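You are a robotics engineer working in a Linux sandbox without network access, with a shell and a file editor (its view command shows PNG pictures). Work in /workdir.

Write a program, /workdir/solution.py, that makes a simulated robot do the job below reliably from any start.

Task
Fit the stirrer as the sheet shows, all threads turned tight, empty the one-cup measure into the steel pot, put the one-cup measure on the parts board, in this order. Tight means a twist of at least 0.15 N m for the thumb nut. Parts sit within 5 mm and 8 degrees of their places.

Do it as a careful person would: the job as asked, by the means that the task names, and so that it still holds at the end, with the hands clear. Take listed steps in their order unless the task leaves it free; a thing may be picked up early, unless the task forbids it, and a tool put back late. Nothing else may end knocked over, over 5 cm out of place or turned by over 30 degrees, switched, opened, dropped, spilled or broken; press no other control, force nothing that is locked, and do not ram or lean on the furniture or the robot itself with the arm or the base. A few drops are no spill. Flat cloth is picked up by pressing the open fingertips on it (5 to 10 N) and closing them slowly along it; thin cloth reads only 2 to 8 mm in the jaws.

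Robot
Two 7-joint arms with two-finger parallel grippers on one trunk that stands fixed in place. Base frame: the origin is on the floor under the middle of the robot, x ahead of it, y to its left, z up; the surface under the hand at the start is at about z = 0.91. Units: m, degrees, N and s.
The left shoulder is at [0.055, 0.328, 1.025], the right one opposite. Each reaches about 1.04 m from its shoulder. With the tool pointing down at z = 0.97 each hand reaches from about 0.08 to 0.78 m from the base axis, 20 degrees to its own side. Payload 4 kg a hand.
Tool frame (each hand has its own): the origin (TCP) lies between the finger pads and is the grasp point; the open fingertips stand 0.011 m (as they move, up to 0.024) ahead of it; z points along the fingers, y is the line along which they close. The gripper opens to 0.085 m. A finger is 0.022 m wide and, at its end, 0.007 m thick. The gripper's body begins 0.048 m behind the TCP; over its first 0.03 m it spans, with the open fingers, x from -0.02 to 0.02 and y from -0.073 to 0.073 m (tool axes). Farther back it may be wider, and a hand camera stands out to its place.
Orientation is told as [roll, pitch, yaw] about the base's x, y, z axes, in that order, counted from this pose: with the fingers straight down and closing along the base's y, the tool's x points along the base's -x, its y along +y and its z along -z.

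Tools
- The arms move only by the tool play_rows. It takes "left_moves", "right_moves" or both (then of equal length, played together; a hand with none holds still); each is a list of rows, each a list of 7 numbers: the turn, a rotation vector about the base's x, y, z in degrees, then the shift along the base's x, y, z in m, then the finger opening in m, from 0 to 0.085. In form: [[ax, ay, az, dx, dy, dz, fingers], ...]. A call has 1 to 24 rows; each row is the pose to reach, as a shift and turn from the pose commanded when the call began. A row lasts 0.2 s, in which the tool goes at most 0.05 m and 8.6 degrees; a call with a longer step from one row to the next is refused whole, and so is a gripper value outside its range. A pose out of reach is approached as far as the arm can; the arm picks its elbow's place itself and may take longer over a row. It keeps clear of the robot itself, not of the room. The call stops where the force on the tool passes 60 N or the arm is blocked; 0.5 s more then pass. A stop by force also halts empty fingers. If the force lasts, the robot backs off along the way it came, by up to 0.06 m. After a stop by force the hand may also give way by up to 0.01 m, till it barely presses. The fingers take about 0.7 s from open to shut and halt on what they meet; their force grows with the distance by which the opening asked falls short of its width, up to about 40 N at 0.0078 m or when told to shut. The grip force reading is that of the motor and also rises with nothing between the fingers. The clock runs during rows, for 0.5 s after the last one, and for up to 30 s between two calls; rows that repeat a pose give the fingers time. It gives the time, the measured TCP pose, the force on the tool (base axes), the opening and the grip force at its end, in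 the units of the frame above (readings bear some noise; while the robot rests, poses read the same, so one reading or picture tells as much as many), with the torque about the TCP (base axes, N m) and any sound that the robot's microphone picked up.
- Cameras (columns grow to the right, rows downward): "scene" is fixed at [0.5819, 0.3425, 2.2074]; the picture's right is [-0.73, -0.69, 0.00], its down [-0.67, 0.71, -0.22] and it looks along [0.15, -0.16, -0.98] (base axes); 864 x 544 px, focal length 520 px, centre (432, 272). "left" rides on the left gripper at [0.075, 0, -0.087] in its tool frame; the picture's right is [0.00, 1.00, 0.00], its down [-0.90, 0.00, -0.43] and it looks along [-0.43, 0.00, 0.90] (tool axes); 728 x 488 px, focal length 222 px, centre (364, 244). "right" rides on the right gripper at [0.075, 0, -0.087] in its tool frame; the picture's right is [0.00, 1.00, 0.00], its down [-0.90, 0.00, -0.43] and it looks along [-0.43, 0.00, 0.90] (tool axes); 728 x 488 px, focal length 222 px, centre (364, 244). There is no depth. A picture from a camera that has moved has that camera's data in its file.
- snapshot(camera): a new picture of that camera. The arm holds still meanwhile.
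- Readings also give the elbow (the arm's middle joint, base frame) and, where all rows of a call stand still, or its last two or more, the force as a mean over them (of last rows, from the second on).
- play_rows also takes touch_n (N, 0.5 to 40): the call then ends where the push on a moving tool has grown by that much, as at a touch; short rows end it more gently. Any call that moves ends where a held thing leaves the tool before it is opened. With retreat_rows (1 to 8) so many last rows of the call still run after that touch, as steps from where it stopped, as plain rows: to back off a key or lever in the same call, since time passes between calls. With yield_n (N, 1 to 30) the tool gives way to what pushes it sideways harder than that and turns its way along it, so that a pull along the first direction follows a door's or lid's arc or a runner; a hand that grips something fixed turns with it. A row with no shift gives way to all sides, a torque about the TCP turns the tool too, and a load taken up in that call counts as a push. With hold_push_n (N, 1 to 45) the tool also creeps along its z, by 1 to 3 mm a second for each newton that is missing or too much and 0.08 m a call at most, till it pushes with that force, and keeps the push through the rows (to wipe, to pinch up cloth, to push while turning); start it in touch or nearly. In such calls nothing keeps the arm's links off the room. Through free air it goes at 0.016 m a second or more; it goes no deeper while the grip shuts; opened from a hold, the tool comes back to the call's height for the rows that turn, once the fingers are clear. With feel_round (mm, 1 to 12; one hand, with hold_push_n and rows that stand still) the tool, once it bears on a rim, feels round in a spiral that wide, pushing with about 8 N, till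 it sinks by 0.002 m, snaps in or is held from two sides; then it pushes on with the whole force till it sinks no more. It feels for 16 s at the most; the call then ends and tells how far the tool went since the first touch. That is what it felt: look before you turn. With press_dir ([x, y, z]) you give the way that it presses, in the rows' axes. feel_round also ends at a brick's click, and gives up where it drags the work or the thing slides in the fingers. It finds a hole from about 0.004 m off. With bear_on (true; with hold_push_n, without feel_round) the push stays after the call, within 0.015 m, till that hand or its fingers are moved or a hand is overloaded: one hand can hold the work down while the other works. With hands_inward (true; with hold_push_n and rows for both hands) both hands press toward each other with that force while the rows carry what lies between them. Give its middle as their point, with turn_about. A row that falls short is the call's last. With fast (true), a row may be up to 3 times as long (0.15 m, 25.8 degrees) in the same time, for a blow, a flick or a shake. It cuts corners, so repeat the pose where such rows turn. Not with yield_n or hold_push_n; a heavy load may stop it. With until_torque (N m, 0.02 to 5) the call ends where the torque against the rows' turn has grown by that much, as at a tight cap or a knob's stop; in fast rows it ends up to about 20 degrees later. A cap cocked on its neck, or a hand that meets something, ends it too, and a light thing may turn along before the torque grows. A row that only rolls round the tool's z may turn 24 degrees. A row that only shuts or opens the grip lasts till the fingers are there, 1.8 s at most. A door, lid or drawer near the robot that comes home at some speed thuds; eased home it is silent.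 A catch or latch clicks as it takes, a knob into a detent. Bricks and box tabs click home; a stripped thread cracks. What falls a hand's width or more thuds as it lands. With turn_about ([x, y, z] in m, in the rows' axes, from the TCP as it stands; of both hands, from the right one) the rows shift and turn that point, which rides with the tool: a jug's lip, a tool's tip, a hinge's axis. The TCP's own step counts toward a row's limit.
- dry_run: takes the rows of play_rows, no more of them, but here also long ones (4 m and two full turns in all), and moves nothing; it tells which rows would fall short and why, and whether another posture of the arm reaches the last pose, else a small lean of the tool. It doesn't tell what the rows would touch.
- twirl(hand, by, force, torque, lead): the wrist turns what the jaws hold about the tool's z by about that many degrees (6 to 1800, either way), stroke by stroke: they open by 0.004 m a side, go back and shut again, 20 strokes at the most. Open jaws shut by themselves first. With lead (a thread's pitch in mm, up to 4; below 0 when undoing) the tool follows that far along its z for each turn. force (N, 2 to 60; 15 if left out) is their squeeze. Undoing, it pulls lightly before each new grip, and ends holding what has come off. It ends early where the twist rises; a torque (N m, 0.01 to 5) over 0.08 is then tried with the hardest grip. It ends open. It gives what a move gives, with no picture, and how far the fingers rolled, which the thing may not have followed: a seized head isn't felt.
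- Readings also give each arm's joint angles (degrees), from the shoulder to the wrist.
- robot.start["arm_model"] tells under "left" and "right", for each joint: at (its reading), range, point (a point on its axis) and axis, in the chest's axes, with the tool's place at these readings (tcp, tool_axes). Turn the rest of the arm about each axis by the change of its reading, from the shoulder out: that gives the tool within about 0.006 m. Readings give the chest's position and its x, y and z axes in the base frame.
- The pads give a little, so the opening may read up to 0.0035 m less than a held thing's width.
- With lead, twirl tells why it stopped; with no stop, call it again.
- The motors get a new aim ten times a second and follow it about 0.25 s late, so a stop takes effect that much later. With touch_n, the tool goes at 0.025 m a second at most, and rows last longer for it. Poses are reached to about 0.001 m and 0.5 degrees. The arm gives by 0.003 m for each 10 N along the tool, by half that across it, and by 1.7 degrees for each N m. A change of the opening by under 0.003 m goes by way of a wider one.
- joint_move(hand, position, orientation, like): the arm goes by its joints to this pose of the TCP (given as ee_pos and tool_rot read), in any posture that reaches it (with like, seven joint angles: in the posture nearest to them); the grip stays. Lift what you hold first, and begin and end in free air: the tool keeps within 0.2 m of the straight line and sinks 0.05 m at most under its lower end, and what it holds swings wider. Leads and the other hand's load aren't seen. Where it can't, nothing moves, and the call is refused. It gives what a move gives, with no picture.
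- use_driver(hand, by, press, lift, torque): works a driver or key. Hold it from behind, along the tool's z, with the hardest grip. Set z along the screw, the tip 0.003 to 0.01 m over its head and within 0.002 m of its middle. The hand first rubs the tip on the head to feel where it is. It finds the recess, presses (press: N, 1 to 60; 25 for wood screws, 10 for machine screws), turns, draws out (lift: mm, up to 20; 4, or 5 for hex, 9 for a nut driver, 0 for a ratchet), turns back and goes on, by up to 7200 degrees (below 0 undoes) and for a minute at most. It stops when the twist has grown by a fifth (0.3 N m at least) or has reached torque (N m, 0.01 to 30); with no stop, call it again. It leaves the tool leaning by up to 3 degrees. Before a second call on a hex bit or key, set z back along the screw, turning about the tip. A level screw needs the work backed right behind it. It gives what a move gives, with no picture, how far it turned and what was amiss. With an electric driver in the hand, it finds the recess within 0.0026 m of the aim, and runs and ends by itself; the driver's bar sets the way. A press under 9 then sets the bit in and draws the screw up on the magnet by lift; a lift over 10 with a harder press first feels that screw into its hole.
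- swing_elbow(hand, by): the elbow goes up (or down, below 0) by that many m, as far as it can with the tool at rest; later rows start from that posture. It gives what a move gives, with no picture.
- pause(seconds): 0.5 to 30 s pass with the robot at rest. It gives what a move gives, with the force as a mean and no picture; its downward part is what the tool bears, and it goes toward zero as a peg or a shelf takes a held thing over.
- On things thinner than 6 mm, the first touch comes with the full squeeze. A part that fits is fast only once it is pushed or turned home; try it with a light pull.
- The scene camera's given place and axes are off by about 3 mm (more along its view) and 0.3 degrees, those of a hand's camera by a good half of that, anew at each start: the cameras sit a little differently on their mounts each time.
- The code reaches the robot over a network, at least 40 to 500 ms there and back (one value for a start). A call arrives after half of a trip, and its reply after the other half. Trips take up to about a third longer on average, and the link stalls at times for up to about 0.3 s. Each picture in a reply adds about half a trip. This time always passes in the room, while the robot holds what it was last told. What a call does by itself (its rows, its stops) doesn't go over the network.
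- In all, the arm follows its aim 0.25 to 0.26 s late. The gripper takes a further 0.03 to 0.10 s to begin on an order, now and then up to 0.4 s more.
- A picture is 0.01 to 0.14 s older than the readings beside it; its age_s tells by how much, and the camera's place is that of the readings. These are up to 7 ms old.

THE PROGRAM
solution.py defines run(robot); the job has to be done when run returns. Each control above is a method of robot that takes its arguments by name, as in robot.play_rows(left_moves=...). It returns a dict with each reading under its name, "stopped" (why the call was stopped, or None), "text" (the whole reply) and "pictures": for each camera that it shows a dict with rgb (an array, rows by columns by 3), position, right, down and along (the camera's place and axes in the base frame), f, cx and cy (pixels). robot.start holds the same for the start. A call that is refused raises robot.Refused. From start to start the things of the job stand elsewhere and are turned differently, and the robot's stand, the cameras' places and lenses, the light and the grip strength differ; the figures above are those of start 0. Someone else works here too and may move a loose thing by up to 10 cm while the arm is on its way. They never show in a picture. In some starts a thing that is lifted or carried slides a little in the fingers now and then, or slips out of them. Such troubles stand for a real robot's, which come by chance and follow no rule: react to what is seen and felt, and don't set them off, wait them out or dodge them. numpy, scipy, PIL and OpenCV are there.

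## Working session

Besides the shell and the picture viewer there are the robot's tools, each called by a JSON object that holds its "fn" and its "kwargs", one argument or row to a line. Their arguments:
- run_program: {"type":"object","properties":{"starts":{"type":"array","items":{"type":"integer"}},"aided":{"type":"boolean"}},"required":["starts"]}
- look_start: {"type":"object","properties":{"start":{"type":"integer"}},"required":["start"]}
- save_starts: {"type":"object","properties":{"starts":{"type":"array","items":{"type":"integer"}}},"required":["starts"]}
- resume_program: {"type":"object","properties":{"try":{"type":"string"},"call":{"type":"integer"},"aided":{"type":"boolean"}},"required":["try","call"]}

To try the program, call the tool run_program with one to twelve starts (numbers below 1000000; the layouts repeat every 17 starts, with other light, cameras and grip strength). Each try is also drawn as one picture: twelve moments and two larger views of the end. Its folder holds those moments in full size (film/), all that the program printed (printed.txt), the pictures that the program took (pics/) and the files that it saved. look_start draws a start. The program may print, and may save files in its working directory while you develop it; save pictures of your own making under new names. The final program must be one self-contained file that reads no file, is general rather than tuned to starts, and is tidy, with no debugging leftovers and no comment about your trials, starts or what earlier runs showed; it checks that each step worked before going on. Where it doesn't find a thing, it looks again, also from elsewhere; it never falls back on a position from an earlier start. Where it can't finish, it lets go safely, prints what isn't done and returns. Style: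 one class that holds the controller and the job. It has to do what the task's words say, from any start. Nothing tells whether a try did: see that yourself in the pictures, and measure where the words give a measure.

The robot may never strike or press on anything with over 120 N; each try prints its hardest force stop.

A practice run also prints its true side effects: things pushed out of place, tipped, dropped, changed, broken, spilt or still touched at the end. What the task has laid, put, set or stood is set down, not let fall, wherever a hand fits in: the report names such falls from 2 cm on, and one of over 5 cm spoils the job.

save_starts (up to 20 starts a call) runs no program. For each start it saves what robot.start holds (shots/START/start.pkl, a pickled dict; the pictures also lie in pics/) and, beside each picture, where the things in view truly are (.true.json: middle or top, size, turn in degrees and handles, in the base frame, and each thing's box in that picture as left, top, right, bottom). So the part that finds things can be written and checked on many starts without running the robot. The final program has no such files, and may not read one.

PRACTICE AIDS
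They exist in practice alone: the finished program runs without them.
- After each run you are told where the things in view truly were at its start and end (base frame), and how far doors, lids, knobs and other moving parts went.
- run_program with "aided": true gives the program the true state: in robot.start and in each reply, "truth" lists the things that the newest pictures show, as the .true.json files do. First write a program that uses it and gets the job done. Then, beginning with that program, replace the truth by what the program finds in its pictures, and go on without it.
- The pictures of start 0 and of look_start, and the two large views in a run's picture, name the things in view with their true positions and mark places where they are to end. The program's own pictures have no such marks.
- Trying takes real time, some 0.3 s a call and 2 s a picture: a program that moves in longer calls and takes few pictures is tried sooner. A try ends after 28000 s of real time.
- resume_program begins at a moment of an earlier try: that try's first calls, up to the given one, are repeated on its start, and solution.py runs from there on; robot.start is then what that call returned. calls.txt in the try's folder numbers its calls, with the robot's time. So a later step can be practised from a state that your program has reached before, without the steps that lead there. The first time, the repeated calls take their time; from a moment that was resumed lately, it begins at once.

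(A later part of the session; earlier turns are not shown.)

View /workdir/runs/063_start241/film.png

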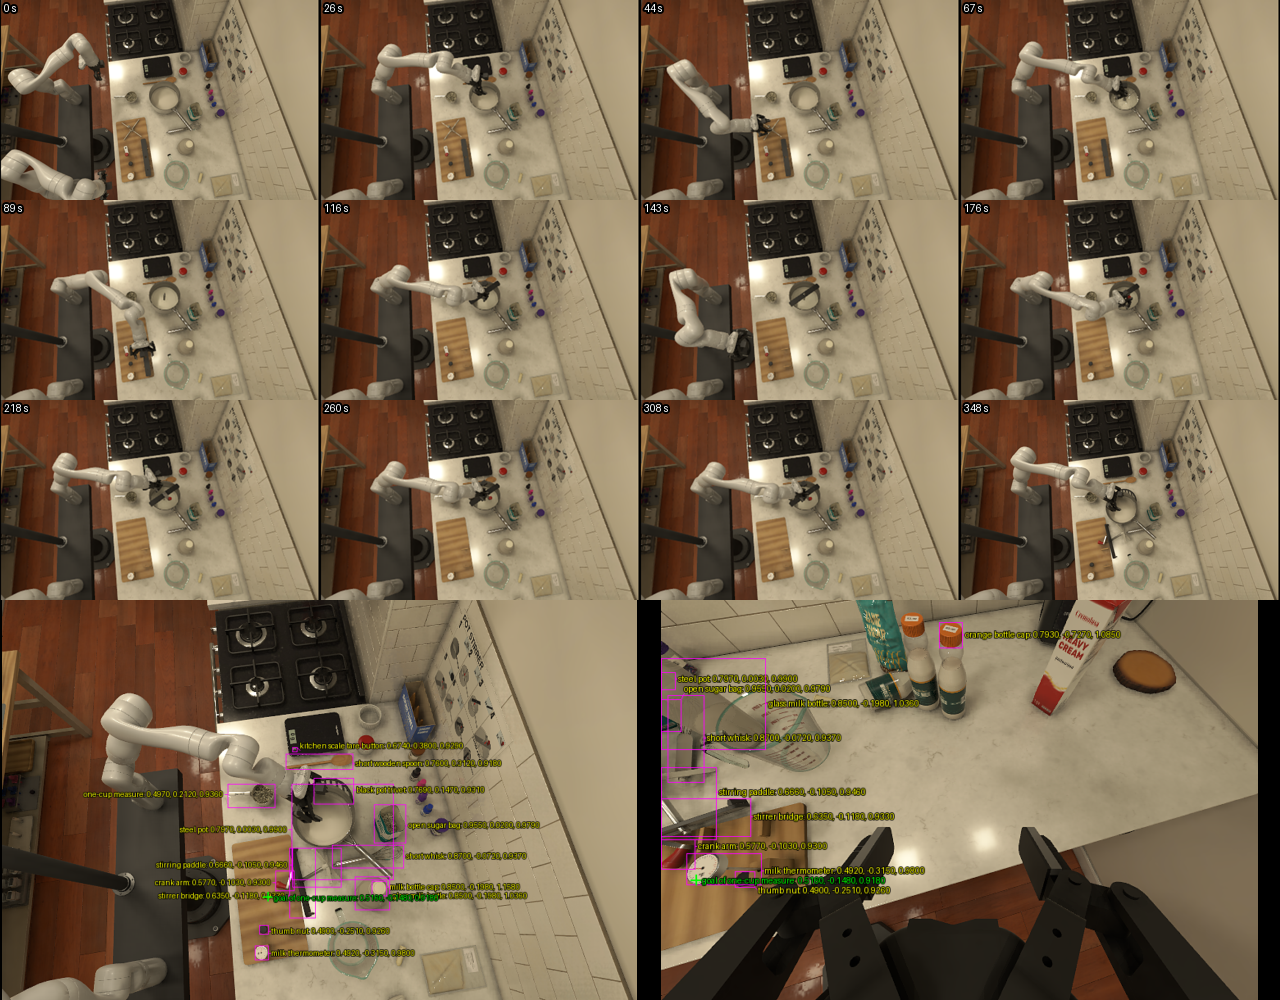

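```bash
cd /workdir/dev; wc -l job.py; cat lg.sh; tail -n 120 /workdir/runs/063_start241/log.txt | cut -c1-220
```

```text
1184 job.py
#!/bin/bash
# lg.sh run from-regex to-regex : compact log
sed -n "/$2/,/${3:-ZZZZ}/p" /workdir/runs/$1/log.txt | grep -v ' PIC ' | grep -v '^ #[0-9]* move<travel' | sed 's/<[a-z_<]* / /; s/  */ /g; s/\[ /[/g; s/ tl0.0//; s/ tl0 / /' | cut -c1-${4:-170}
 #69 PIC left
   > held crank [0.7901 0.1118 1.1155] y-59.4 tl1.4 sc0.00 sh0.65 TRUE [0.7907 0.1115] y-59 tl0 z1.107-1.151
   > pot [0.7693 0.1511 1.046 ] y0.0 tl0.0 sc0.00 sh0.55 TRUE [0.7696 0.1509] y-64 tl0 z0.928-1.072
 #70 move<settle<feed<fit_crank  t168 [0.7862 0.1105 1.1266] az28.2 tl50.6 F [-0.5, 0.2, -0.7] T 0.01 w 0.0226 g 42.4
 #71 settle<feed<fit_crank  t170 [0.7862 0.1097 1.1269] az28.2 tl50.7 F [-0.4, 0.3, -0.4] T 0.01 w 0.0226 g 42.6
 #72 down<lower<feed<fit_crank  t176 [0.7864 0.109  1.1049] az28.1 tl50.7 F [-0.3, 0.5, -0.3] T -0.02 w 0.0226 g 42.8
 #73 down<lower<feed<fit_crank  t177 [0.7862 0.109  1.1049] az28.2 tl50.7 F [0.0, -0.5, 0.8] T -0.02 w 0.0226 g 43.3 stopped in row 3 TOUCH
 #74 fingers<let_go<fit_crank  t179 [0.7862 0.1089 1.1047] az28.2 tl50.7 F [-0.6, -0.1, -0.2] T 0.02 w 0.045 g 0.0
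 #75 move<rise<let_go<fit_crank  t181 [0.7867 0.1093 1.1393] az28.3 tl50.7 F [0.9, -0.3, 0.1] T 0.02 w 0.045 g 0.1
   truth:
== start_nut from call 75
 #76 move<travel<spot_shaft<start_nut  t184 [0.7668 0.1524 1.1365] az-14.0 tl40.1 F [-0.7, -0.1, -0.5] T 0.0 w 0.0855 g 0.1
 #77 PIC left
   > stud [0.7686 0.1518 1.081 ] y0.0 tl0.0 sc0.98 sh1.00 TRUE [0.769 0.152] y-58 tl0 z0.933-1.081
 #78 move<travel<spot<ready_nut  t189 [ 0.4159 -0.1482  1.2201] az-17.3 tl30.1 F [0.2, -0.4, -0.8] T -0.02 w 0.0855 g 0.0
 #79 PIC left
   > nut [ 0.4842 -0.2433  0.934 ] y0.0 tl0.0 sc0.89 sh1.00 TRUE [ 0.484 -0.244] y-88 tl0 z0.918-0.934
 #80 move<travel<look_down<ready_nut  t193 [ 0.4842 -0.2438  1.0799] az-53.3 tl39.8 F [-0.2, 0.1, -0.3] T 0.0 w 0.0855 g 0.0
 #81 PIC left
   > fallen nut [ 0.4841 -0.248   0.9305] y88.9 tl0.0 sc0.75 sh0.42 TRUE [ 0.484 -0.244] y-88 tl0 z0.918-0.934
   > nut [ 0.4838 -0.2434  0.934 ] y0.0 tl0.0 sc0.87 sh1.00 TRUE [ 0.484 -0.244] y-88 tl0 z0.918-0.934
 #82 move<travel<grasp<pick  t196 [ 0.4824 -0.237   1.07  ] az-70.0 tl40.2 F [-0.1, -0.3, -0.3] T -0.01 w 0.0855 g 0.1
 #83 PIC left
   > nut [ 0.4838 -0.2434  0.934 ] y0.0 tl0.0 sc0.85 sh1.00 TRUE [ 0.484 -0.244] y-88 tl0 z0.918-0.934
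 #84 move<grasp<pick<start_nut  t198 [ 0.4804 -0.2377  1.0601] az-70.0 tl39.9 F [0.3, 0.0, 0.3] T 0.03 w 0.0452 g 0.0
 #85 grasp<pick<start_nut  t203 [ 0.4821 -0.238   0.9468] az-70.0 tl39.7 F [0.7, -1.2, 0.0] T 0.01 w 0.0452 g 0.1
 #86 PIC left
   > nut [ 0.4837 -0.2433  0.934 ] y0.0 tl0.0 sc0.80 sh0.89 TRUE [ 0.484 -0.244] y-88 tl0 z0.918-0.934
 #87 move<grasp<pick<start_nut  t205 [ 0.4824 -0.238   0.9472] az-70.1 tl40.0 F [0.1, 0.2, -0.2] T 0.0 w 0.0452 g 0.1
 #88 fingers<close_on<grasp<pick  t207 [ 0.4823 -0.238   0.947 ] az-70.1 tl40.0 F [0.2, -0.7, -0.4] T 0.01 w 0.0252 g 43.2
 #89 move<rise<pick<start_nut  t209 [ 0.482  -0.2375  0.9777] az-70.0 tl40.0 F [0.1, 0.0, 0.2] T 0.04 w 0.0252 g 42.6
 #90 move<carry_low<pick<start_nut  t212 [ 0.6684 -0.045   0.9968] az12.1 tl40.2 F [-0.3, -0.1, -0.6] T 0.02 w 0.0252 g 42.7
 #91 move<travel<hover<start_nut  t218 [0.7395 0.1949 1.155 ] az22.2 tl39.9 F [0.8, 0.1, -0.1] T 0.01 w 0.0252 g 42.7
 #92 PIC left
   > held nut [0.7442 0.1972 1.1418] y92.3 tl0.4 sc0.00 sh0.73 TRUE [0.744 0.196] y4 tl4 z1.123-1.141
   > pot [0.7698 0.1505 1.046 ] y0.0 tl0.0 sc0.00 sh0.65 TRUE [0.7696 0.1509] y-64 tl0 z0.928-1.072
 #93 move<start_nut  t220 [0.7653 0.1503 1.1438] az22.1 tl40.1 F [0.1, -0.9, -0.7] T 0.02 w 0.0252 g 43.0
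 #94 move<settle<feed<start_nut  t222 [0.7646 0.1501 1.1147] az22.3 tl40.0 F [0.8, 0.0, 0.0] T 0.0 w 0.0252 g 42.5
 #95 down<lower<feed<start_nut  t224 [0.7637 0.1499 1.1083] az22.3 tl40.3 F [0.6, 1.7, 0.8] T -0.03 w 0.0252 g 42.7 stopped in row 11 TOUCH
 #96 move<rise<feed<start_nut  t226 [0.7635 0.1505 1.1142] az22.2 tl39.7 F [0.4, 0.2, -1.6] T -0.01 w 0.0252 g 42.6
 #97 move<settle<feed<start_nut  t227 [0.7659 0.1498 1.1165] az22.1 tl40.3 F [-0.3, 0.3, -2.1] T 0.02 w 0.0252 g 42.3
 #98 settle<feed<start_nut  t229 [0.7652 0.1501 1.1145] az22.1 tl40.3 F [-0.3, 0.7, -1.4] T -0.01 w 0.0252 g 42.5
 #99 down<lower<feed<start_nut  t232 [0.7651 0.1499 1.1086] az22.1 tl40.3 F [0.5, -1.2, 1.3] T -0.01 w 0.0252 g 42.8 stopped in row 10 TOUCH
 #100 move<rise<feed<start_nut  t233 [0.765  0.1498 1.1148] az22.2 tl40.3 F [-0.5, -0.3, -2.0] T 0.01 w 0.0252 g 42.9
 #101 move<settle<feed<start_nut  t234 [0.7642 0.1514 1.1147] az22.2 tl39.8 F [0.3, 0.1, -0.8] T 0.0 w 0.0252 g 42.5
 #102 down<lower<feed<start_nut  t237 [0.7645 0.1509 1.1087] az22.2 tl40.0 F [0.3, 0.2, -0.8] T 0.0 w 0.0252 g 42.8 stopped in row 10 TOUCH
 #103 move<rise<feed<start_nut  t238 [0.764  0.1512 1.1142] az22.3 tl39.8 F [-0.2, -0.6, -1.3] T 0.02 w 0.0252 g 43.2
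 #104 move<settle<feed<start_nut  t240 [0.763  0.15   1.1162] az22.2 tl40.2 F [0.7, -0.1, -1.4] T -0.01 w 0.0252 g 42.8
 #105 down<lower<feed<start_nut  t242 [0.7628 0.1503 1.1085] az22.2 tl40.3 F [-0.2, 0.0, -0.8] T 0.03 w 0.0252 g 42.7 stopped in row 11 TOUCH
 #106 move<rise<feed<start_nut  t244 [0.7628 0.1502 1.1143] az21.8 tl40.2 F [-0.3, 0.4, -1.4] T 0.0 w 0.0252 g 43.2
 #107 move<settle<feed<start_nut  t245 [0.7642 0.1487 1.1152] az22.2 tl40.0 F [0.0, 1.1, -2.2] T 0.02 w 0.0252 g 42.5
 #108 down<lower<feed<start_nut  t248 [0.7641 0.1486 1.1085] az22.2 tl40.2 F [-0.4, -0.4, 0.2] T 0.0 w 0.0252 g 42.9 stopped in row 11 TOUCH
 #109 move<rise<feed<start_nut  t249 [0.764  0.1487 1.1153] az22.1 tl40.0 F [-0.5, 0.5, -1.1] T 0.0 w 0.0252 g 42.8
 #110 move<settle<feed<start_nut  t251 [0.767  0.1504 1.1144] az22.1 tl40.0 F [-0.5, 0.2, -1.5] T 0.01 w 0.0252 g 42.7
 #111 settle<feed<start_nut  t252 [0.7668 0.1504 1.1156] az22.1 tl40.0 F [-0.1, 0.7, -1.4] T 0.01 w 0.0252 g 43.1
 #112 down<lower<feed<start_nut  t255 [0.7663 0.1501 1.1085] az22.1 tl40.2 F [0.3, -0.1, 0.5] T -0.01 w 0.0252 g 42.4 stopped in row 10 TOUCH
 #113 move<rise<feed<start_nut  t257 [0.7663 0.1503 1.1145] az22.2 tl39.9 F [0.5, 0.4, -0.2] T -0.02 w 0.0252 g 42.9
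 #114 move<settle<feed<start_nut  t258 [0.7664 0.1519 1.1157] az22.2 tl39.9 F [-0.2, -0.2, -2.0] T -0.01 w 0.0252 g 42.9
 #115 settle<feed<start_nut  t260 [0.7656 0.1507 1.1152] az22.2 tl39.9 F [-0.8, 0.5, -1.6] T 0.03 w 0.0252 g 42.9
 #116 settle<feed<start_nut  t262 [0.7661 0.1521 1.1154] az22.1 tl39.9 F [0.2, 0.1, -0.3] T 0.0 w 0.0252 g 42.8
 #117 down<lower<feed<start_nut  t264 [0.7653 0.152  1.109 ] az22.1 tl40.0 F [-0.2, -0.8, 0.0] T 0.0 w 0.0252 g 42.6 stopped in row 10 TOUCH
 #118 move<rise<feed<start_nut  t266 [0.7653 0.1521 1.1148] az22.2 tl39.9 F [-0.1, 0.4, -1.0] T -0.01 w 0.0252 g 43.2
 #119 move<settle<feed<start_nut  t267 [0.7644 0.1519 1.1161] az22.2 tl40.1 F [-0.3, 0.0, -2.2] T 0.0 w 0.0252 g 42.6
 #120 settle<feed<start_nut  t269 [0.7635 0.1525 1.1145] az22.2 tl40.1 F [-0.6, -1.0, -0.8] T -0.01 w 0.0252 g 43.2
 #121 settle<feed<start_nut  t271 [0.765  0.1527 1.1155] az22.2 tl40.1 F [0.2, 0.0, -1.6] T 0.02 w 0.0252 g 42.9
 #122 settle<feed<start_nut  t272 [0.764  0.153  1.1153] az22.2 tl40.1 F [0.2, 0.5, -0.9] T -0.01 w 0.0252 g 42.8
 #123 settle<feed<start_nut  t274 [0.7643 0.1519 1.1145] az22.2 tl40.1 F [0.2, 0.1, -1.7] T 0.03 w 0.0252 g 42.8
 #124 down<lower<feed<start_nut  t277 [0.7646 0.1515 1.1082] az22.1 tl40.2 F [-0.5, -0.9, 0.9] T -0.01 w 0.0252 g 42.7 stopped in row 10 TOUCH
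 #125 move<rise<feed<start_nut  t278 [0.7649 0.153  1.1148] az22.2 tl40.1 F [-0.2, -0.3, -1.5] T 0.01 w 0.0252 g 42.6
 #126 move<settle<feed<start_nut  t280 [0.7625 0.1514 1.1157] az22.2 tl40.3 F [-0.2, -0.5, -1.3] T 0.0 w 0.0252 g 42.5
 #127 down<lower<feed<start_nut  t283 [0.7623 0.1513 1.1093] az22.1 tl40.3 F [0.1, -0.3, 0.7] T -0.02 w 0.0252 g 42.8 stopped in row 10 TOUCH
 #128 move<rise<feed<start_nut  t284 [0.7622 0.1514 1.1147] az22.2 tl40.3 F [-0.4, 0.0, -1.9] T -0.02 w 0.0252 g 43.4
 #129 move<settle<feed<start_nut  t285 [0.7613 0.1503 1.115 ] az22.2 tl39.9 F [0.8, 0.1, -1.0] T 0.02 w 0.0252 g 43.2
 #130 settle<feed<start_nut  t287 [0.7615 0.1502 1.1151] az22.1 tl39.8 F [0.9, 0.3, -0.9] T 0.01 w 0.0252 g 42.9
 #131 down<lower<feed<start_nut  t290 [0.7615 0.1497 1.1089] az22.1 tl40.0 F [-0.8, -0.6, 0.5] T -0.01 w 0.0252 g 43.3 stopped in row 10 TOUCH
 #132 move<rise<feed<start_nut  t291 [0.7614 0.15   1.1145] az22.2 tl39.8 F [1.2, 0.0, -1.1] T 0.0 w 0.0252 g 42.9
 #133 move<settle<feed<start_nut  t292 [0.7635 0.1483 1.1154] az22.2 tl39.8 F [0.9, 0.5, -1.7] T 0.01 w 0.0252 g 42.8
 #134 settle<feed<start_nut  t294 [0.7625 0.1477 1.1155] az22.1 tl39.8 F [-0.2, 0.0, -1.5] T 0.0 w 0.0252 g 42.8
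 #135 settle<feed<start_nut  t296 [0.7628 0.1491 1.1159] az22.1 tl39.8 F [0.1, 0.8, -0.7] T 0.03 w 0.0252 g 42.7
 #136 settle<feed<start_nut  t298 [0.762  0.1485 1.1156] az22.1 tl39.9 F [0.4, -0.3, -1.0] T 0.02 w 0.0252 g 42.6
 #137 down<lower<feed<start_nut  t300 [0.7621 0.148  1.109 ] az22.2 tl39.9 F [-0.1, -1.1, 0.5] T 0.05 w 0.0252 g 43.0 stopped in row 9 TOUCH
 #138 move<rise<feed<start_nut  t302 [0.7616 0.149  1.1147] az22.2 tl40.0 F [0.9, 0.5, -1.2] T -0.03 w 0.0252 g 43.4
 #139 move<settle<feed<start_nut  t303 [0.7639 0.1466 1.1149] az22.2 tl39.8 F [-0.3, 0.3, -1.7] T -0.03 w 0.0252 g 42.5
 #140 settle<feed<start_nut  t305 [0.7642 0.1479 1.1155] az22.1 tl39.8 F [-0.1, -0.2, -1.8] T 0.0 w 0.0252 g 43.1
 #141 down<lower<feed<start_nut  t308 [0.7644 0.1482 1.1088] az22.2 tl39.9 F [0.3, 0.8, 0.6] T 0.0 w 0.0252 g 43.0 stopped in row 10 TOUCH
 #142 move<rise<feed<start_nut  t309 [0.7644 0.1481 1.1147] az22.1 tl39.8 F [-0.7, -0.3, -1.1] T 0.0 w 0.0252 g 42.7
 #143 move<settle<feed<start_nut  t310 [0.766  0.1484 1.1161] az21.6 tl40.2 F [-0.1, -0.4, -1.1] T 0.05 w 0.0252 g 42.9
 #144 down<lower<feed<start_nut  t313 [0.7654 0.1485 1.1092] az21.6 tl40.2 F [0.7, -0.3, -0.3] T -0.03 w 0.0252 g 42.7 stopped in row 10 TOUCH
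 #145 move<rise<feed<start_nut  t314 [0.7654 0.1484 1.1147] az21.6 tl40.2 F [-0.2, -0.7, -1.5] T -0.03 w 0.0252 g 42.3
!! start_nut RuntimeError('the nut does not go into its place')
   truth:
 #146 move<rise<back_off  t316 [0.766  0.1484 1.1542] az21.7 tl40.2 F [-0.5, -0.4, -1.5] T 0.02 w 0.0252 g 42.6
 #147 move<travel<put_back<retake  t322 [ 0.4825 -0.2389  1.1969] az-69.8 tl40.1 F [0.5, -0.3, -1.9] T 0.02 w 0.0264 g 42.8 heard: thud
 #148 move<travel<put_back<retake  t325 [ 0.482  -0.2377  1.0279] az-69.8 tl40.2 F [-0.5, 0.3, -0.5] T 0.0 w 0.0257 g 42.8
 #149 down<lower<put_back<retake  t329 [ 0.4819 -0.2384  0.9583] az-69.8 tl40.2 F [0.0, -0.2, 0.3] T 0.01 w 0.0257 g 42.8
 #150 down<lower<put_back<retake  t330 [ 0.4819 -0.2381  0.9583] az-69.7 tl40.2 F [0.2, 0.3, -0.1] T 0.01 w 0.0257 g 42.2 stopped in row 4 TOUCH
 #151 fingers<let_go<put_back<retake  t332 [ 0.4819 -0.2381  0.9582] az-69.7 tl40.1 F [0.6, -0.4, 0.2] T 0.0 w 0.045 g 0.1
 #152 move<rise<let_go<put_back  t334 [ 0.482  -0.2383  1.0087] az-69.7 tl40.2 F [0.0, 0.2, -0.6] T -0.02 w 0.045 g 0.1
== start_nut from call 152
 #153 move<travel<spot_shaft<start_nut  t340 [0.7677 0.1529 1.1358] az-14.3 tl39.6 F [0.1, 0.8, 0.2] T 0.03 w 0.085 g 0.0
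 #154 PIC left
   > stud [0.766  0.1484 1.081 ] y0.0 tl0.0 sc0.14 sh0.31 TRUE [ 0.666 -0.105] y90 tl111 z0.805-1.088
 #155 move<travel<look_into_pot<spot_shaft  t342 [0.7698 0.1501 1.1557] az-13.7 tl40.1 F [0.0, 0.6, -0.2] T 0.01 w 0.085 g 0.0
 #156 PIC left
   > pot [0.766  0.1514 1.046 ] y0.0 tl0.0 sc0.00 sh0.13 TRUE [0.7375 0.0764] y-51 tl11 z0.883-1.096
   > pot [0.7297 0.0696 1.046 ] y0.0 tl0.0 sc0.42 sh0.38 TRUE [0.7375 0.0764] y-51 tl11 z0.883-1.096
   > handle [0.7297 0.0696 1.046 ] y-49.5 tl0.0 sc0.61 sh0.00 TRUE [0.7375 0.0764] y-51 tl11 z0.883-1.096
   > handle [0.7297 0.0696 1.046 ] y-49.1 tl0.0 sc0.61 sh0.00 TRUE [0.7375 0.0764] y-51 tl11 z0.883-1.096
 #157 move<travel<spot_shaft<start_nut  t345 [0.7272 0.0715 1.1511] az-14.3 tl40.1 F [-0.2, 0.3, -0.2] T -0.01 w 0.085 g 0.0
 #158 PIC left
   > stud [0.7328 0.0734 1.081 ] y0.0 tl0.0 sc0.09 sh0.00 TRUE [ 0.666 -0.105] y90 tl111 z0.805-1.088
 #159 move<travel<look_into_pot<spot_shaft  t347 [0.7297 0.0694 1.1558] az-20.8 tl40.1 F [0.6, 0.4, -0.9] T 0.01 w 0.085 g 0.0
 #160 PIC left
   > pot [0.7299 0.0715 1.046 ] y0.0 tl0.0 sc0.00 sh0.25 TRUE [0.7375 0.0764] y-51 tl11 z0.883-1.096
   > pot [0.7393 0.0779 1.046 ] y0.0 tl0.0 sc0.51 sh0.64 TRUE [0.7375 0.0764] y-51 tl11 z0.883-1.096
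   > handle [0.7393 0.0779 1.046 ] y-54.0 tl0.0 sc0.75 sh0.00 TRUE [0.7375 0.0764] y-51 tl11 z0.883-1.096
   > handle [0.7393 0.0779 1.046 ] y-54.0 tl0.0 sc0.75 sh0.00 TRUE [0.7375 0.0764] y-51 tl11 z0.883-1.096
   truth:
 #161 PIC left
== END TRUE [ 0.49  -0.251] y-80 tl0 z0.918-0.934
```

```bash
cd /workdir/dev; sed -n 1,420p job.py
```

```text
"""Fits a pot stirrer, empties a measuring cup into the pot and puts the cup on the parts board.

The left arm does the work and the right one lends its camera. Things are found by matching their
outlines in the pictures, are measured again in the fingers and are set down by touch.
A pose is a place and a matrix of axes in the base frame; lengths are in m, angles in degrees.
"""
from contextlib import suppress

import cv2
import numpy as np
from scipy.spatial.transform import Rotation


def vec(*values):
    return np.array(values, float)


def length(v):
    return float(np.linalg.norm(v))


def turn(rotvec):
    return Rotation.from_rotvec(np.array(rotvec, float), degrees=True).as_matrix()


def turn_of(matrix):
    return Rotation.from_matrix(matrix).as_rotvec(degrees=True)


def yaw(angle):
    return turn([0, 0, angle])


def heading(angle):
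    return yaw(angle)[:, 0]


def bearing(v):
    return float(np.degrees(np.arctan2(v[1], v[0])))


def wrap(angle, period=360.0):
    return (angle + period / 2) % period - period / 2 if period else 0.0


def at_height(place, z):
    return vec(place[0], place[1], z)


def lean(azimuth, tilt):
    """Tool axes with the fingers leaning by tilt toward azimuth and the camera on top."""
    return yaw(azimuth) @ turn([0, 180 - tilt, 0]) @ yaw(180)


def azimuth_of(tool):
    return wrap(bearing(tool[:, 1]) + 90)


# An outline has one row a point: place, counter-clockwise tangent, shade of the inside, depth of the side below.
DARK, BRIGHT, ANY = 1, -1, 0


def ring(radius, z=0.0, shade=ANY, depth=0.0, n=36, gap=0.0):
    a = np.radians(np.linspace(gap, 360 - gap, 2 * n + 1)[1::2])
    cos, sin, one = np.cos(a), np.sin(a), np.ones(n)
    return np.c_[radius * cos, radius * sin, z * one, -sin, cos, 0 * one, shade * one, depth * one]


def line(a, b, shade=ANY, depth=0.0, n=10):
    a, b = vec(*a), vec(*b)
    return np.c_[np.linspace(a, b, n), np.tile([*(b - a) / length(b - a), shade, depth], (n, 1))]


def sides(a, b, *more):
    """The line from a to b and its mirror image about the x axis."""
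    return np.r_[line(a, b, *more), line(vec(1, -1, 1) * b, vec(1, -1, 1) * a, *more)]


def placed(outline, place, axes):
    return np.c_[outline[:, :3] @ axes.T + place, outline[:, 3:6] @ axes.T, outline[:, 6:]]


def repeated(outline, times):
    return np.concatenate([placed(outline, np.zeros(3), yaw(360 * k / times)) for k in range(times)])


def hexagon(across, z=0.0):
    return repeated(line([across / 2, -across / 6, z], [across / 2, across / 6, z], n=3), 6)


UP, DOWNWARD = vec(0, 0, 1), [0, 0, -1]
OPEN = 0.085
FINGERS_DOWN = np.diag([-1.0, 1.0, -1.0])
SHOULDER, WRIST_TO_TCP, LONGEST, SHORTEST = vec(0.055, 0.328, 1.025), 0.3095, 0.705, 0.30
# Poses and joint angles: where the left arm starts its work from, and where the right one keeps out of the way.
LEFT_HOME, LEFT_POSTURE = (vec(0.5, 0.2, 1.22), lean(-5, 30)), [9, 4, 0, 78, 0, 68, 0]
RIGHT_PARK, RIGHT_POSTURE = (vec(0.42, -0.64, 1.18), lean(-15, 45)), [20, 4, 0, 90, 0, 50, 0]

# A hand camera in its tool frame: its place, and its right, down and along as columns.
MOUNT_AT = vec(0.075, 0, -0.0874)
MOUNT_AXES = np.array([[0, -0.90276, -0.43016], [1, 0, 0], [0, -0.43016, 0.90276]])
# Edges of one half of the open gripper as its camera sees them (tool frame, from and to).
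GRIPPER_EDGES = 1e-3 * np.array([
    [11.05, -47.88, 6.81, 11.08, -42.20, 6.70], [8.99, -40.66, 6.21, -9.02, -42.66, 10.54],
    [-11.04, -42.75, 8.31, -11.01, -42.63, -25.04], [19.38, -29.13, -49.72, 19.37, -19.97, -60.38],
    [17.40, -13.04, -53.12, 17.37, -7.29, -53.11], [16.91, -6.22, -53.03, 16.96, -1.75, -54.27],
    [13.47, -68.55, -67.46, 13.43, -71.66, -43.46], [19.60, -26.61, -70.00, 19.94, -36.78, -58.01],
    [6.21, -67.10, -32.76, 6.20, -61.87, -30.83]])

# Heights of the work: the counter and board, and the pot with the stirrer's parts seated.
COUNTER = 0.91
BOARD_TOP = COUNTER + 0.008
POT_FLOOR, RIM, BRIDGE_TOP, SHAFT_TOP = COUNTER + vec(0.023, 0.136, 0.146, 0.152)
CRANK_TOP, STUD_TOP, NUT_TOP, DIAL_TOP = COUNTER + vec(0.161, 0.171, 0.177, 0.166)
# Lengths of the parts: the crank from hole to knob, the bridge between its holes, the thermometer, the cup.
CRANK_ARM, HOLE_SPACING, STEM, CUP_RADIUS, CUP_HEIGHT = 0.0455, 0.08, 0.123, 0.0388, 0.052
# The cup is held by its handle and may swing down between the fingers by about these angles.
CUP_PLAY = {"sink": 0.002, "sags": range(-24, 29, 4)}
# The crank turns by this much either way on the shaft's hexagon.
CRANK_PLAY = 10.5

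# For each thing: its outline, the turn after which that looks the same (0: any), how high its origin stands.
SHAPES = {
    "pot": (ring(0.1045, n=72), 0, RIM - COUNTER),
    "pot handle": (sides([0.16, -0.01, -0.01], [0.28, -0.01, 0.012], ANY, 0, 16), 360, RIM - COUNTER),
    "board": (repeated(np.r_[line([-0.19, -0.105, 0], [0.19, -0.105, 0], n=20),
                             line([0.2, -0.09, 0], [0.2, 0.09, 0], n=12)], 2), 180, BOARD_TOP - COUNTER),
    "paddle": (repeated(np.r_[sides([0.018, -0.002, 0.01], [0.082, -0.002, 0.01], BRIGHT, 0.01, 7),
                              line([0.087, -0.0005, 0.01], [0.087, 0.0005, 0.01], BRIGHT, n=2)], 4), 90, 0.0),
    "shaft": (np.r_[ring(0.0062, n=16), ring(0.0043, 0.003, DARK, n=16), ring(0.0022, 0.019, BRIGHT, n=16)],
              0, SHAFT_TOP - COUNTER),
    "bridge": (repeated(np.r_[line([-0.105, -0.0169, 0], [0.105, -0.0169, 0], DARK, 0.01, 22),
                              line([0.1174, -0.009, 0], [0.1174, 0.009, 0], DARK, n=5)], 2), 180, 0.026),
    "crank": (np.r_[sides([-0.0515, -0.0116, 0], [-0.0175, -0.0102, 0], ANY, 0.006, 10), ring(0.0113, 0.031, n=20),
                    placed(hexagon(0.0089), vec(-CRANK_ARM, 0, 0), np.eye(3))], 360, 0.008),
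    "fallen crank": (None, 360, 0.012),
    "wedged crank": (None, 360, 0.012),
    "nut": (ring(0.0125, shade=DARK, depth=0.014), 0, 0.016),
    "fallen nut": (repeated(np.r_[line([-0.005, -0.0125, 0], [0.005, -0.0125, 0], DARK, n=7),
                                  line([0.008, -0.01, 0], [0.008, 0.01, 0], DARK, n=11)], 2), 180, 0.0125),
    "stud": (ring(0.0022, shade=BRIGHT, n=16), 0, STUD_TOP - COUNTER),
    "thermometer": (np.r_[ring(0.0182, n=36), ring(0.0015, 0.0, DARK, n=12)], 0, STEM),
    "cup": (np.r_[ring(CUP_RADIUS, n=40, gap=25), sides([0.05, -0.0074, -0.002], [0.11, -0.0093, -0.002], ANY, 0, 10),
                  line([0.126, -0.002, -0.002], [0.126, 0.002, -0.002], n=3)], 360, CUP_HEIGHT),
}
# For each grip: the point aimed at (thing's frame), how far that lies ahead of the TCP, opening before, width held.
GRIPS = {
    "paddle": (vec(0, 0, 0.102), 0.0, 0.05, 0.0125),
    "bridge": (vec(0, 0, 0.009), 0.0, 0.06, 0.034),
    "crank": (vec(0, 0, 0.030), 0.0078, 0.045, 0.0225),
    "fallen crank": (vec(0.009, 0, 0.004), 0.0135, 0.045, 0.0225),
    "wedged crank": (vec(-0.004, 0, 0.004), 0.0125, 0.06, 0.044),
    "nut": (vec(0, 0, 0.006), 0.0093, 0.045, 0.0255),
    "fallen nut": (vec(0.005, 0, 0), 0.017, 0.045, 0.0255),
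    "thermometer": (vec(0, 0, -0.003), 0.0112, 0.06, 0.038),
    "cup": (vec(0.068, 0, 0), 0.0, 0.045, 0.018),
}
# The height at which each part comes to rest in the pot.
SEATS = {"paddle": POT_FLOOR, "bridge": BRIDGE_TOP, "crank": CRANK_TOP, "nut": NUT_TOP + 0.006, "thermometer": DIAL_TOP}


class StirrerJob:
    def __init__(self, robot):
        self.robot = robot
        self.now = robot.start
        self.opening = {"left": OPEN, "right": OPEN}
        self.mount = {hand: (MOUNT_AT, MOUNT_AXES) for hand in self.opening}
        self.held = None  # name, place and axes in the tool frame
        self.lost = None  # of what has left the fingers: its name, the tool's place and axes, and its angle then
        self.taken_at = None  # the tool's pose at the last grip outside the pot
        self.retries = 0  # of the present step
        self.cup = vec(0.48, 0.28, 0)  # the middle of where the cup is looked for
        self.front = 0.0  # where the counter begins ahead of the robot
        self.pot = self.handle = self.board = self.shaft = self.hex = self.hole = None

    # ---------------------------------------------------------------- arms

    def call(self, name, **args):
        reply = getattr(self.robot, name)(**args)
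        if "left_ee_pos" in reply:
            self.now = reply
        return reply

    def pose(self, hand="left"):
        axes = Rotation.from_euler("xyz", self.now[hand + "_tool_rot"], degrees=True).as_matrix() @ FINGERS_DOWN
        return vec(*self.now[hand + "_ee_pos"]), axes

    def follow(self, poses, hand="left", **options):
        """Plays poses (place, axes and, if it changes, the opening), one a row. Tells why it stopped, if it did."""
        place, axes = self.pose(hand)
        for first in range(0, len(poses), 24):
            rows = []
            for pose in poses[first:first + 24]:
                self.opening[hand] = pose[2] if len(pose) > 2 else self.opening[hand]
                rows.append([float(v) for v in (*turn_of(pose[1] @ axes.T), *(pose[0] - place), self.opening[hand])])
            stopped = self.call("play_rows", **{hand + "_moves": rows}, **options)["stopped"]
            if self.held and self.now["left_gripper_width"] < GRIPS[self.held[0]][3] / 2:
                (name, _, turned), (place, axes), self.held = self.held, self.pose(), None
                self.lost = name, place, axes, bearing(axes @ turned[:, 0])
                raise RuntimeError(f"the {name} left the fingers")
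            if stopped:
                return stopped
            place, axes = pose[:2]
        return None

    @staticmethod
    def path(start, end, step=0.035, swing=7.0):
        """Eased poses from start to end; the hand never swings round through pointing at the robot."""
        around = azimuth_of(end[1]) - azimuth_of(start[1])
        spin = turn_of(yaw(-around) @ end[1] @ start[1].T)
        n = int(np.ceil(max(length(end[0] - start[0]) / step, length(spin + around * UP) / swing, 1)))
        speed = np.ones(n) if n < 3 else np.r_[0.35, 0.7, np.ones(n - 2), 0.7, 0.35]
        return [(start[0] + k * (end[0] - start[0]), yaw(k * around) @ turn(k * spin) @ start[1])
                for k in np.cumsum(speed) / speed.sum()]

    def move(self, *stops, hand="left", step=0.035):
        """Goes through free air by way of these poses."""
        poses = [self.pose(hand)]
        for stop in stops:
            poses += self.path(poses[-1], stop, step)
        if hand == "left":
            limit = max(LONGEST + 0.01, self.stretch(*poses[0]), self.stretch(*poses[-1]))
            poses = [self.within(limit, *pose) for pose in poses]
        stopped = self.follow(poses[1:] + poses[-1:], hand)
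        if stopped or length(self.pose(hand)[0] - stops[-1][0]) > 0.01:
            raise RuntimeError(f"the {hand} hand did not get where it should ({stopped or 'out of reach'})")

    def travel(self, place, axes, over=COUNTER + 0.25):
        """Goes up, across at that height or more, and down."""
        here, tool = self.pose()
        up, down = at_height(here, max(here[2], over)), at_height(place, max(place[2], over))
        self.move((up, tool), (down, axes), (place, axes), step=0.025 if self.held else 0.04)

    def settle(self, place, axes, point=np.zeros(3)):
        """Brings a point that rides with the tool exactly to where this pose has it, each time from above."""
        self.move((place, axes))
        for gain in (0.7, 0.6, 0.5, 0.5):
            here, tool = self.pose()
            miss = place + axes @ point - here - tool @ point
            if length(miss[:2]) < 0.0005 and abs(miss[2]) < 0.0015:
                break
            self.follow([(here + gain * miss + 0.003 * UP, tool)] * 2 + [(here + gain * miss, tool)] * 3)

    def lower(self, depth, force=3.0, fast=0.0):
        """Goes straight down by depth at the most, that much of it fast. Tells whether it touched something."""
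        def down(to, step):
            here, tool = self.pose()
            heights = np.linspace(here[2], to, int(abs(here[2] - to) / step) + 2)[1:]
            return bool(self.follow([(at_height(here, z), tool) for z in heights], touch_n=force))

        top = self.pose()[0][2]
        if fast:
            down(top - fast, 0.005)
        return down(top - depth, 0.001)

    def rise(self, by):
        here, tool = self.pose()
        limit = max(LONGEST + 0.01, self.stretch(here, tool))
        self.move(self.within(limit, here + by * UP, tool), step=0.015)

    def press(self, force):
        self.follow([self.pose()] * 8, hold_push_n=force, press_dir=DOWNWARD)

    def fingers(self, opening):
        if opening:
            self.held = None
        self.follow([(*self.pose(), opening)])
        return self.now["left_gripper_width"]

    def change_posture(self, hand, place, axes, like):
        angles = Rotation.from_matrix(axes @ FINGERS_DOWN).as_euler("xyz", degrees=True)
        self.call("joint_move", hand=hand, position=place.tolist(), orientation=angles.tolist(), like=like)

    @staticmethod
    def stretch(place, axes):
        return length(place - WRIST_TO_TCP * axes[:, 2] - SHOULDER)

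    @staticmethod
    def within(limit, place, axes):
        """A pose, drawn toward the shoulder where it would stretch the left arm beyond this limit."""
        wrist = place - WRIST_TO_TCP * axes[:, 2] - SHOULDER
        share = np.sqrt(max(limit ** 2 - wrist[2] ** 2, 0)) / length(wrist[:2])
        return place - max(1 - share, 0) * at_height(wrist, 0), axes

    def tilt_for(self, place, azimuth, least=40):
        """The steepest lean of the tool with which the left arm reaches this place."""
        return next((tilt for tilt in range(least, 60, 2) if self.stretch(place, lean(azimuth, tilt)) < LONGEST), 60)

    @staticmethod
    def outward(place):
        return bearing(place - SHOULDER)

    # ---------------------------------------------------------------- pictures

    def view(self, picture, camera):
        axes = Rotation.from_matrix(np.stack([picture["right"], picture["down"], picture["along"]], 1)).as_matrix()
        view = {"at": vec(*picture["position"]), "axes": axes, "f": picture["f"],
                "centre": vec(picture["cx"], picture["cy"]), "rgb": np.asarray(picture["rgb"], np.float32)[..., :3]}
        view["free"] = np.ones(view["rgb"].shape[:2], np.uint8)
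        if camera in self.mount:
            tool = Rotation.from_matrix(axes @ MOUNT_AXES.T).as_matrix()
            tcp = view["at"] - tool @ MOUNT_AT
            view.update(tcp=tcp, tool=tool, at=tcp + tool @ self.mount[camera][0], axes=tool @ self.mount[camera][1])
            self.hide_gripper(view, self.now[camera + "_gripper_width"])
        return view

    def hide_gripper(self, view, width):
        def box(x, ys, zs):
            return [(a, b, c) for a in (-x, x) for b in ys for c in zs]

        tip = np.interp(width, [0.025, 0.04, 0.06, 0.078, 0.085], [0.025, 0.023, 0.0195, 0.0145, 0.012])
        pad = width / 2 - 0.0005
        for part in (box(0.0115, (pad, pad + 0.009), (tip, tip - 0.04)) + box(0.0115, (pad + 0.016,), (tip - 0.028,)),
                     box(0.018, (pad + 0.003, pad + 0.021), (tip - 0.045, tip - 0.05))
                     + box(0.021, (0.016, 0.043 + 0.4 * width), (-0.07,)),
                     box(0.021, (0, 0.03), (-0.052, -0.08))):
            for side in (1, -1):
                corners = self.project(view, view["tcp"] + np.array(part) * [1, side, 1] @ view["tool"].T)
                cv2.fillConvexPoly(view["free"], cv2.convexHull(np.round(corners).astype(np.int32)), 0)

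    def look(self, camera="left"):
        return self.view(self.call("snapshot", camera=camera)["pictures"][camera], camera)

    @staticmethod
    def project(view, points):
        local = (points - view["at"]) @ view["axes"]
        return local[..., :2] / np.maximum(local[..., 2:], 1e-3) * view["f"] + view["centre"] - 0.5

    def sample(self, view, points):
        """The picture's colours at a grid of points, and which of them are in plain view."""
        at = self.project(view, points).astype(np.float32)
        return (cv2.remap(view["rgb"], at, None, cv2.INTER_LINEAR, borderMode=cv2.BORDER_REPLICATE),
                cv2.remap(view["free"], at, None, cv2.INTER_NEAREST))

    @staticmethod
    def grid(centre, cells, cell):
        x, y = np.meshgrid(*2 * [cell * np.arange(-cells, cells + 1)], indexing="ij")
        return centre + np.dstack([x, y, 0 * x])

    def edge_field(self, view, points):
        """Over a level grid: the edges' direction (doubled, and toward the bright side), and what is in view."""
        rgb, free = self.sample(view, points)
        light = cv2.GaussianBlur(np.log(rgb + 25), None, 1.0)
        dx, dy = np.gradient(light, axis=(0, 1))
        power = (dx * dx + dy * dy).mean(2) + 0.02 ** 2
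        field = [(dx * dx - dy * dy).mean(2) / power, (2 * dx * dy).mean(2) / power,
                 dx.mean(2) / np.sqrt(power), dy.mean(2) / np.sqrt(power), 0 * power + 1]
        return np.dstack(field).astype(np.float32) * cv2.erode(free, np.ones((3, 3)))[..., None]

    def search(self, view, name, around, reach, near=None):
        """The few places within reach, and angles (any, or near one), where an outline matches best: match, place, angle."""
        outline, period, _ = SHAPES[name]
        size = np.linalg.norm(outline[:, :2], axis=1).max()
        cell = max(1.1 * length(view["at"] - around) / view["f"], size / 100)
        cells, margin = int(reach / cell) + 1, int(size / cell) + 2
        levels, level_of = np.unique(np.round(outline[:, 2] / 0.005) * 0.005, return_inverse=True)
        fields = [self.edge_field(view, self.grid(around + z * UP, cells + margin, cell)) for z in levels]
        best, best_angle = np.full((2, 2 * cells + 1, 2 * cells + 1), -1.0)
        span = (0, period) if near is None else (near - 10, near + 10)
        for angle in np.arange(*span, np.degrees(2 * cell / size)) if period else [0.0]:
            points, total = placed(outline, np.zeros(3), yaw(angle)), 0
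            for (x, y, _, ty, tx, _, shade, _), level in zip(points, level_of):
                nx, ny = tx, -ty
                match = [0, 0, shade * nx, shade * ny, 0] if shade else [nx * nx - ny * ny, 2 * nx * ny, 0, 0, 0]
                i, j = margin + round(x / cell), margin + round(y / cell)
                total += cv2.transform(fields[level][i:i + 2 * cells + 1, j:j + 2 * cells + 1], vec(match, [0, 0, 0, 0, 1]))
            score = total[..., 0] / np.maximum(np.sqrt(total[..., 1] * len(points)), 0.5 * len(points))
            best, best_angle = np.maximum(best, score), np.where(score > best, angle, best_angle)
        best[around[0] + cell * np.arange(-cells, cells + 1) < self.front] = -1
        peaks = np.argwhere(best == cv2.dilate(best, np.ones((9, 9))))
        return [(best[i, j], around + cell * vec(i - cells, j - cells, 0), float(best_angle[i, j]))
                for i, j in peaks[np.argsort(-best[tuple(peaks.T)])[:6]]]

    def edges_near(self, view, outline, reach):
        """For each point of an outline, the strongest step of the picture across it within reach pixels."""
        at = self.project(view, outline[:, :3])
        along = self.project(view, outline[:, :3] + 1e-4 * outline[:, 3:6]) - at
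        along /= np.linalg.norm(along, axis=1, keepdims=True) + 1e-12
        normal = np.c_[-along[:, 1], along[:, 0]]
        s = np.arange(-reach - 1.0, reach + 1.01, 0.25)
        across = at[:, None] + s[:, None] * normal[:, None]
        profile = sum(cv2.remap(view["rgb"], (across + k * along[:, None]).astype(np.float32), None, cv2.INTER_CUBIC,
                                borderMode=cv2.BORDER_REPLICATE) for k in (-1, 0, 1)) / 3
        rise, shade = profile[:, 6:] - profile[:, :-6], outline[:, 6:7]
        rise = np.where(shade == ANY, np.sqrt((rise ** 2).mean(2)), rise.mean(2) * shade)
        k, i = rise[:, 1:-1].argmax(1) + 1, np.arange(len(at))
        a, b, c = rise[i, k - 1], rise[i, k], rise[i, k + 1]
        offset = s[k + 3] + 0.25 * np.clip(0.5 * (a - c) / np.minimum(a - 2 * b + c, -1e-9), -1, 1)
        free = cv2.remap(view["free"], at[None].astype(np.float32), None, cv2.INTER_NEAREST)[0] > 0
        return at + offset[:, None] * normal, normal, np.where((b >= a) & (b >= c) & (b > 0), b, 0.0), free

    def fit(self, view, outline, place, axes, shift, spin, reaches=(5, 3, 2, 1.5), strong=15.0):
        """Shifts and turns an outline, by about that much along and about each axis, till it lies on the edges seen.

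        Gives its pose and the share of its visible points that met an edge."""
        points = placed(outline, place, axes)
        facing = (np.cross(points[:, 3:6], axes[:, 2]) * (view["at"] - points[:, :3])).sum(1) > 0
        outline = outline - np.outer(facing * outline[:, 7], np.eye(8)[2])

        def pose(x):
            return place + x[:3] * shift, turn(x[3:6] * spin) @ axes

        def miss(x):
            at = self.project(view, placed(outline, *pose(x))[:, :3])
            return ((at - target) * normal).sum(1) + 0.2 * x[6] * outline[:, 6]

        x = np.zeros(7)
        for reach in reaches:
            target, normal, strength, free = self.edges_near(view, placed(outline, *pose(x)), reach)
            for _ in range(4):
                r = miss(x)
                slope = np.stack([miss(x + 1e-3 * e) - r for e in np.eye(7)], 1) / 1e-3
                weight = 4 * free * np.clip(strength / strong, 0, 1) ** 2 / (1 + (4 * r / reach) ** 2)
                x = x - np.linalg.solve(slope.T * weight @ slope + np.eye(7), slope.T * weight @ r + x)
        met = free & (abs(miss(x)) < 0.8) & (strength > strong / 3)
        return *pose(x), met.sum() / max(free.sum(), 0.3 * len(free))

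    def calibrate(self, hand):
        """Finds how a camera sits on its mount from the outline of the open gripper, before another background if need be."""
        half = np.concatenate([line(e[:3] - MOUNT_AT, e[3:] - MOUNT_AT, BRIGHT) for e in GRIPPER_EDGES])
```

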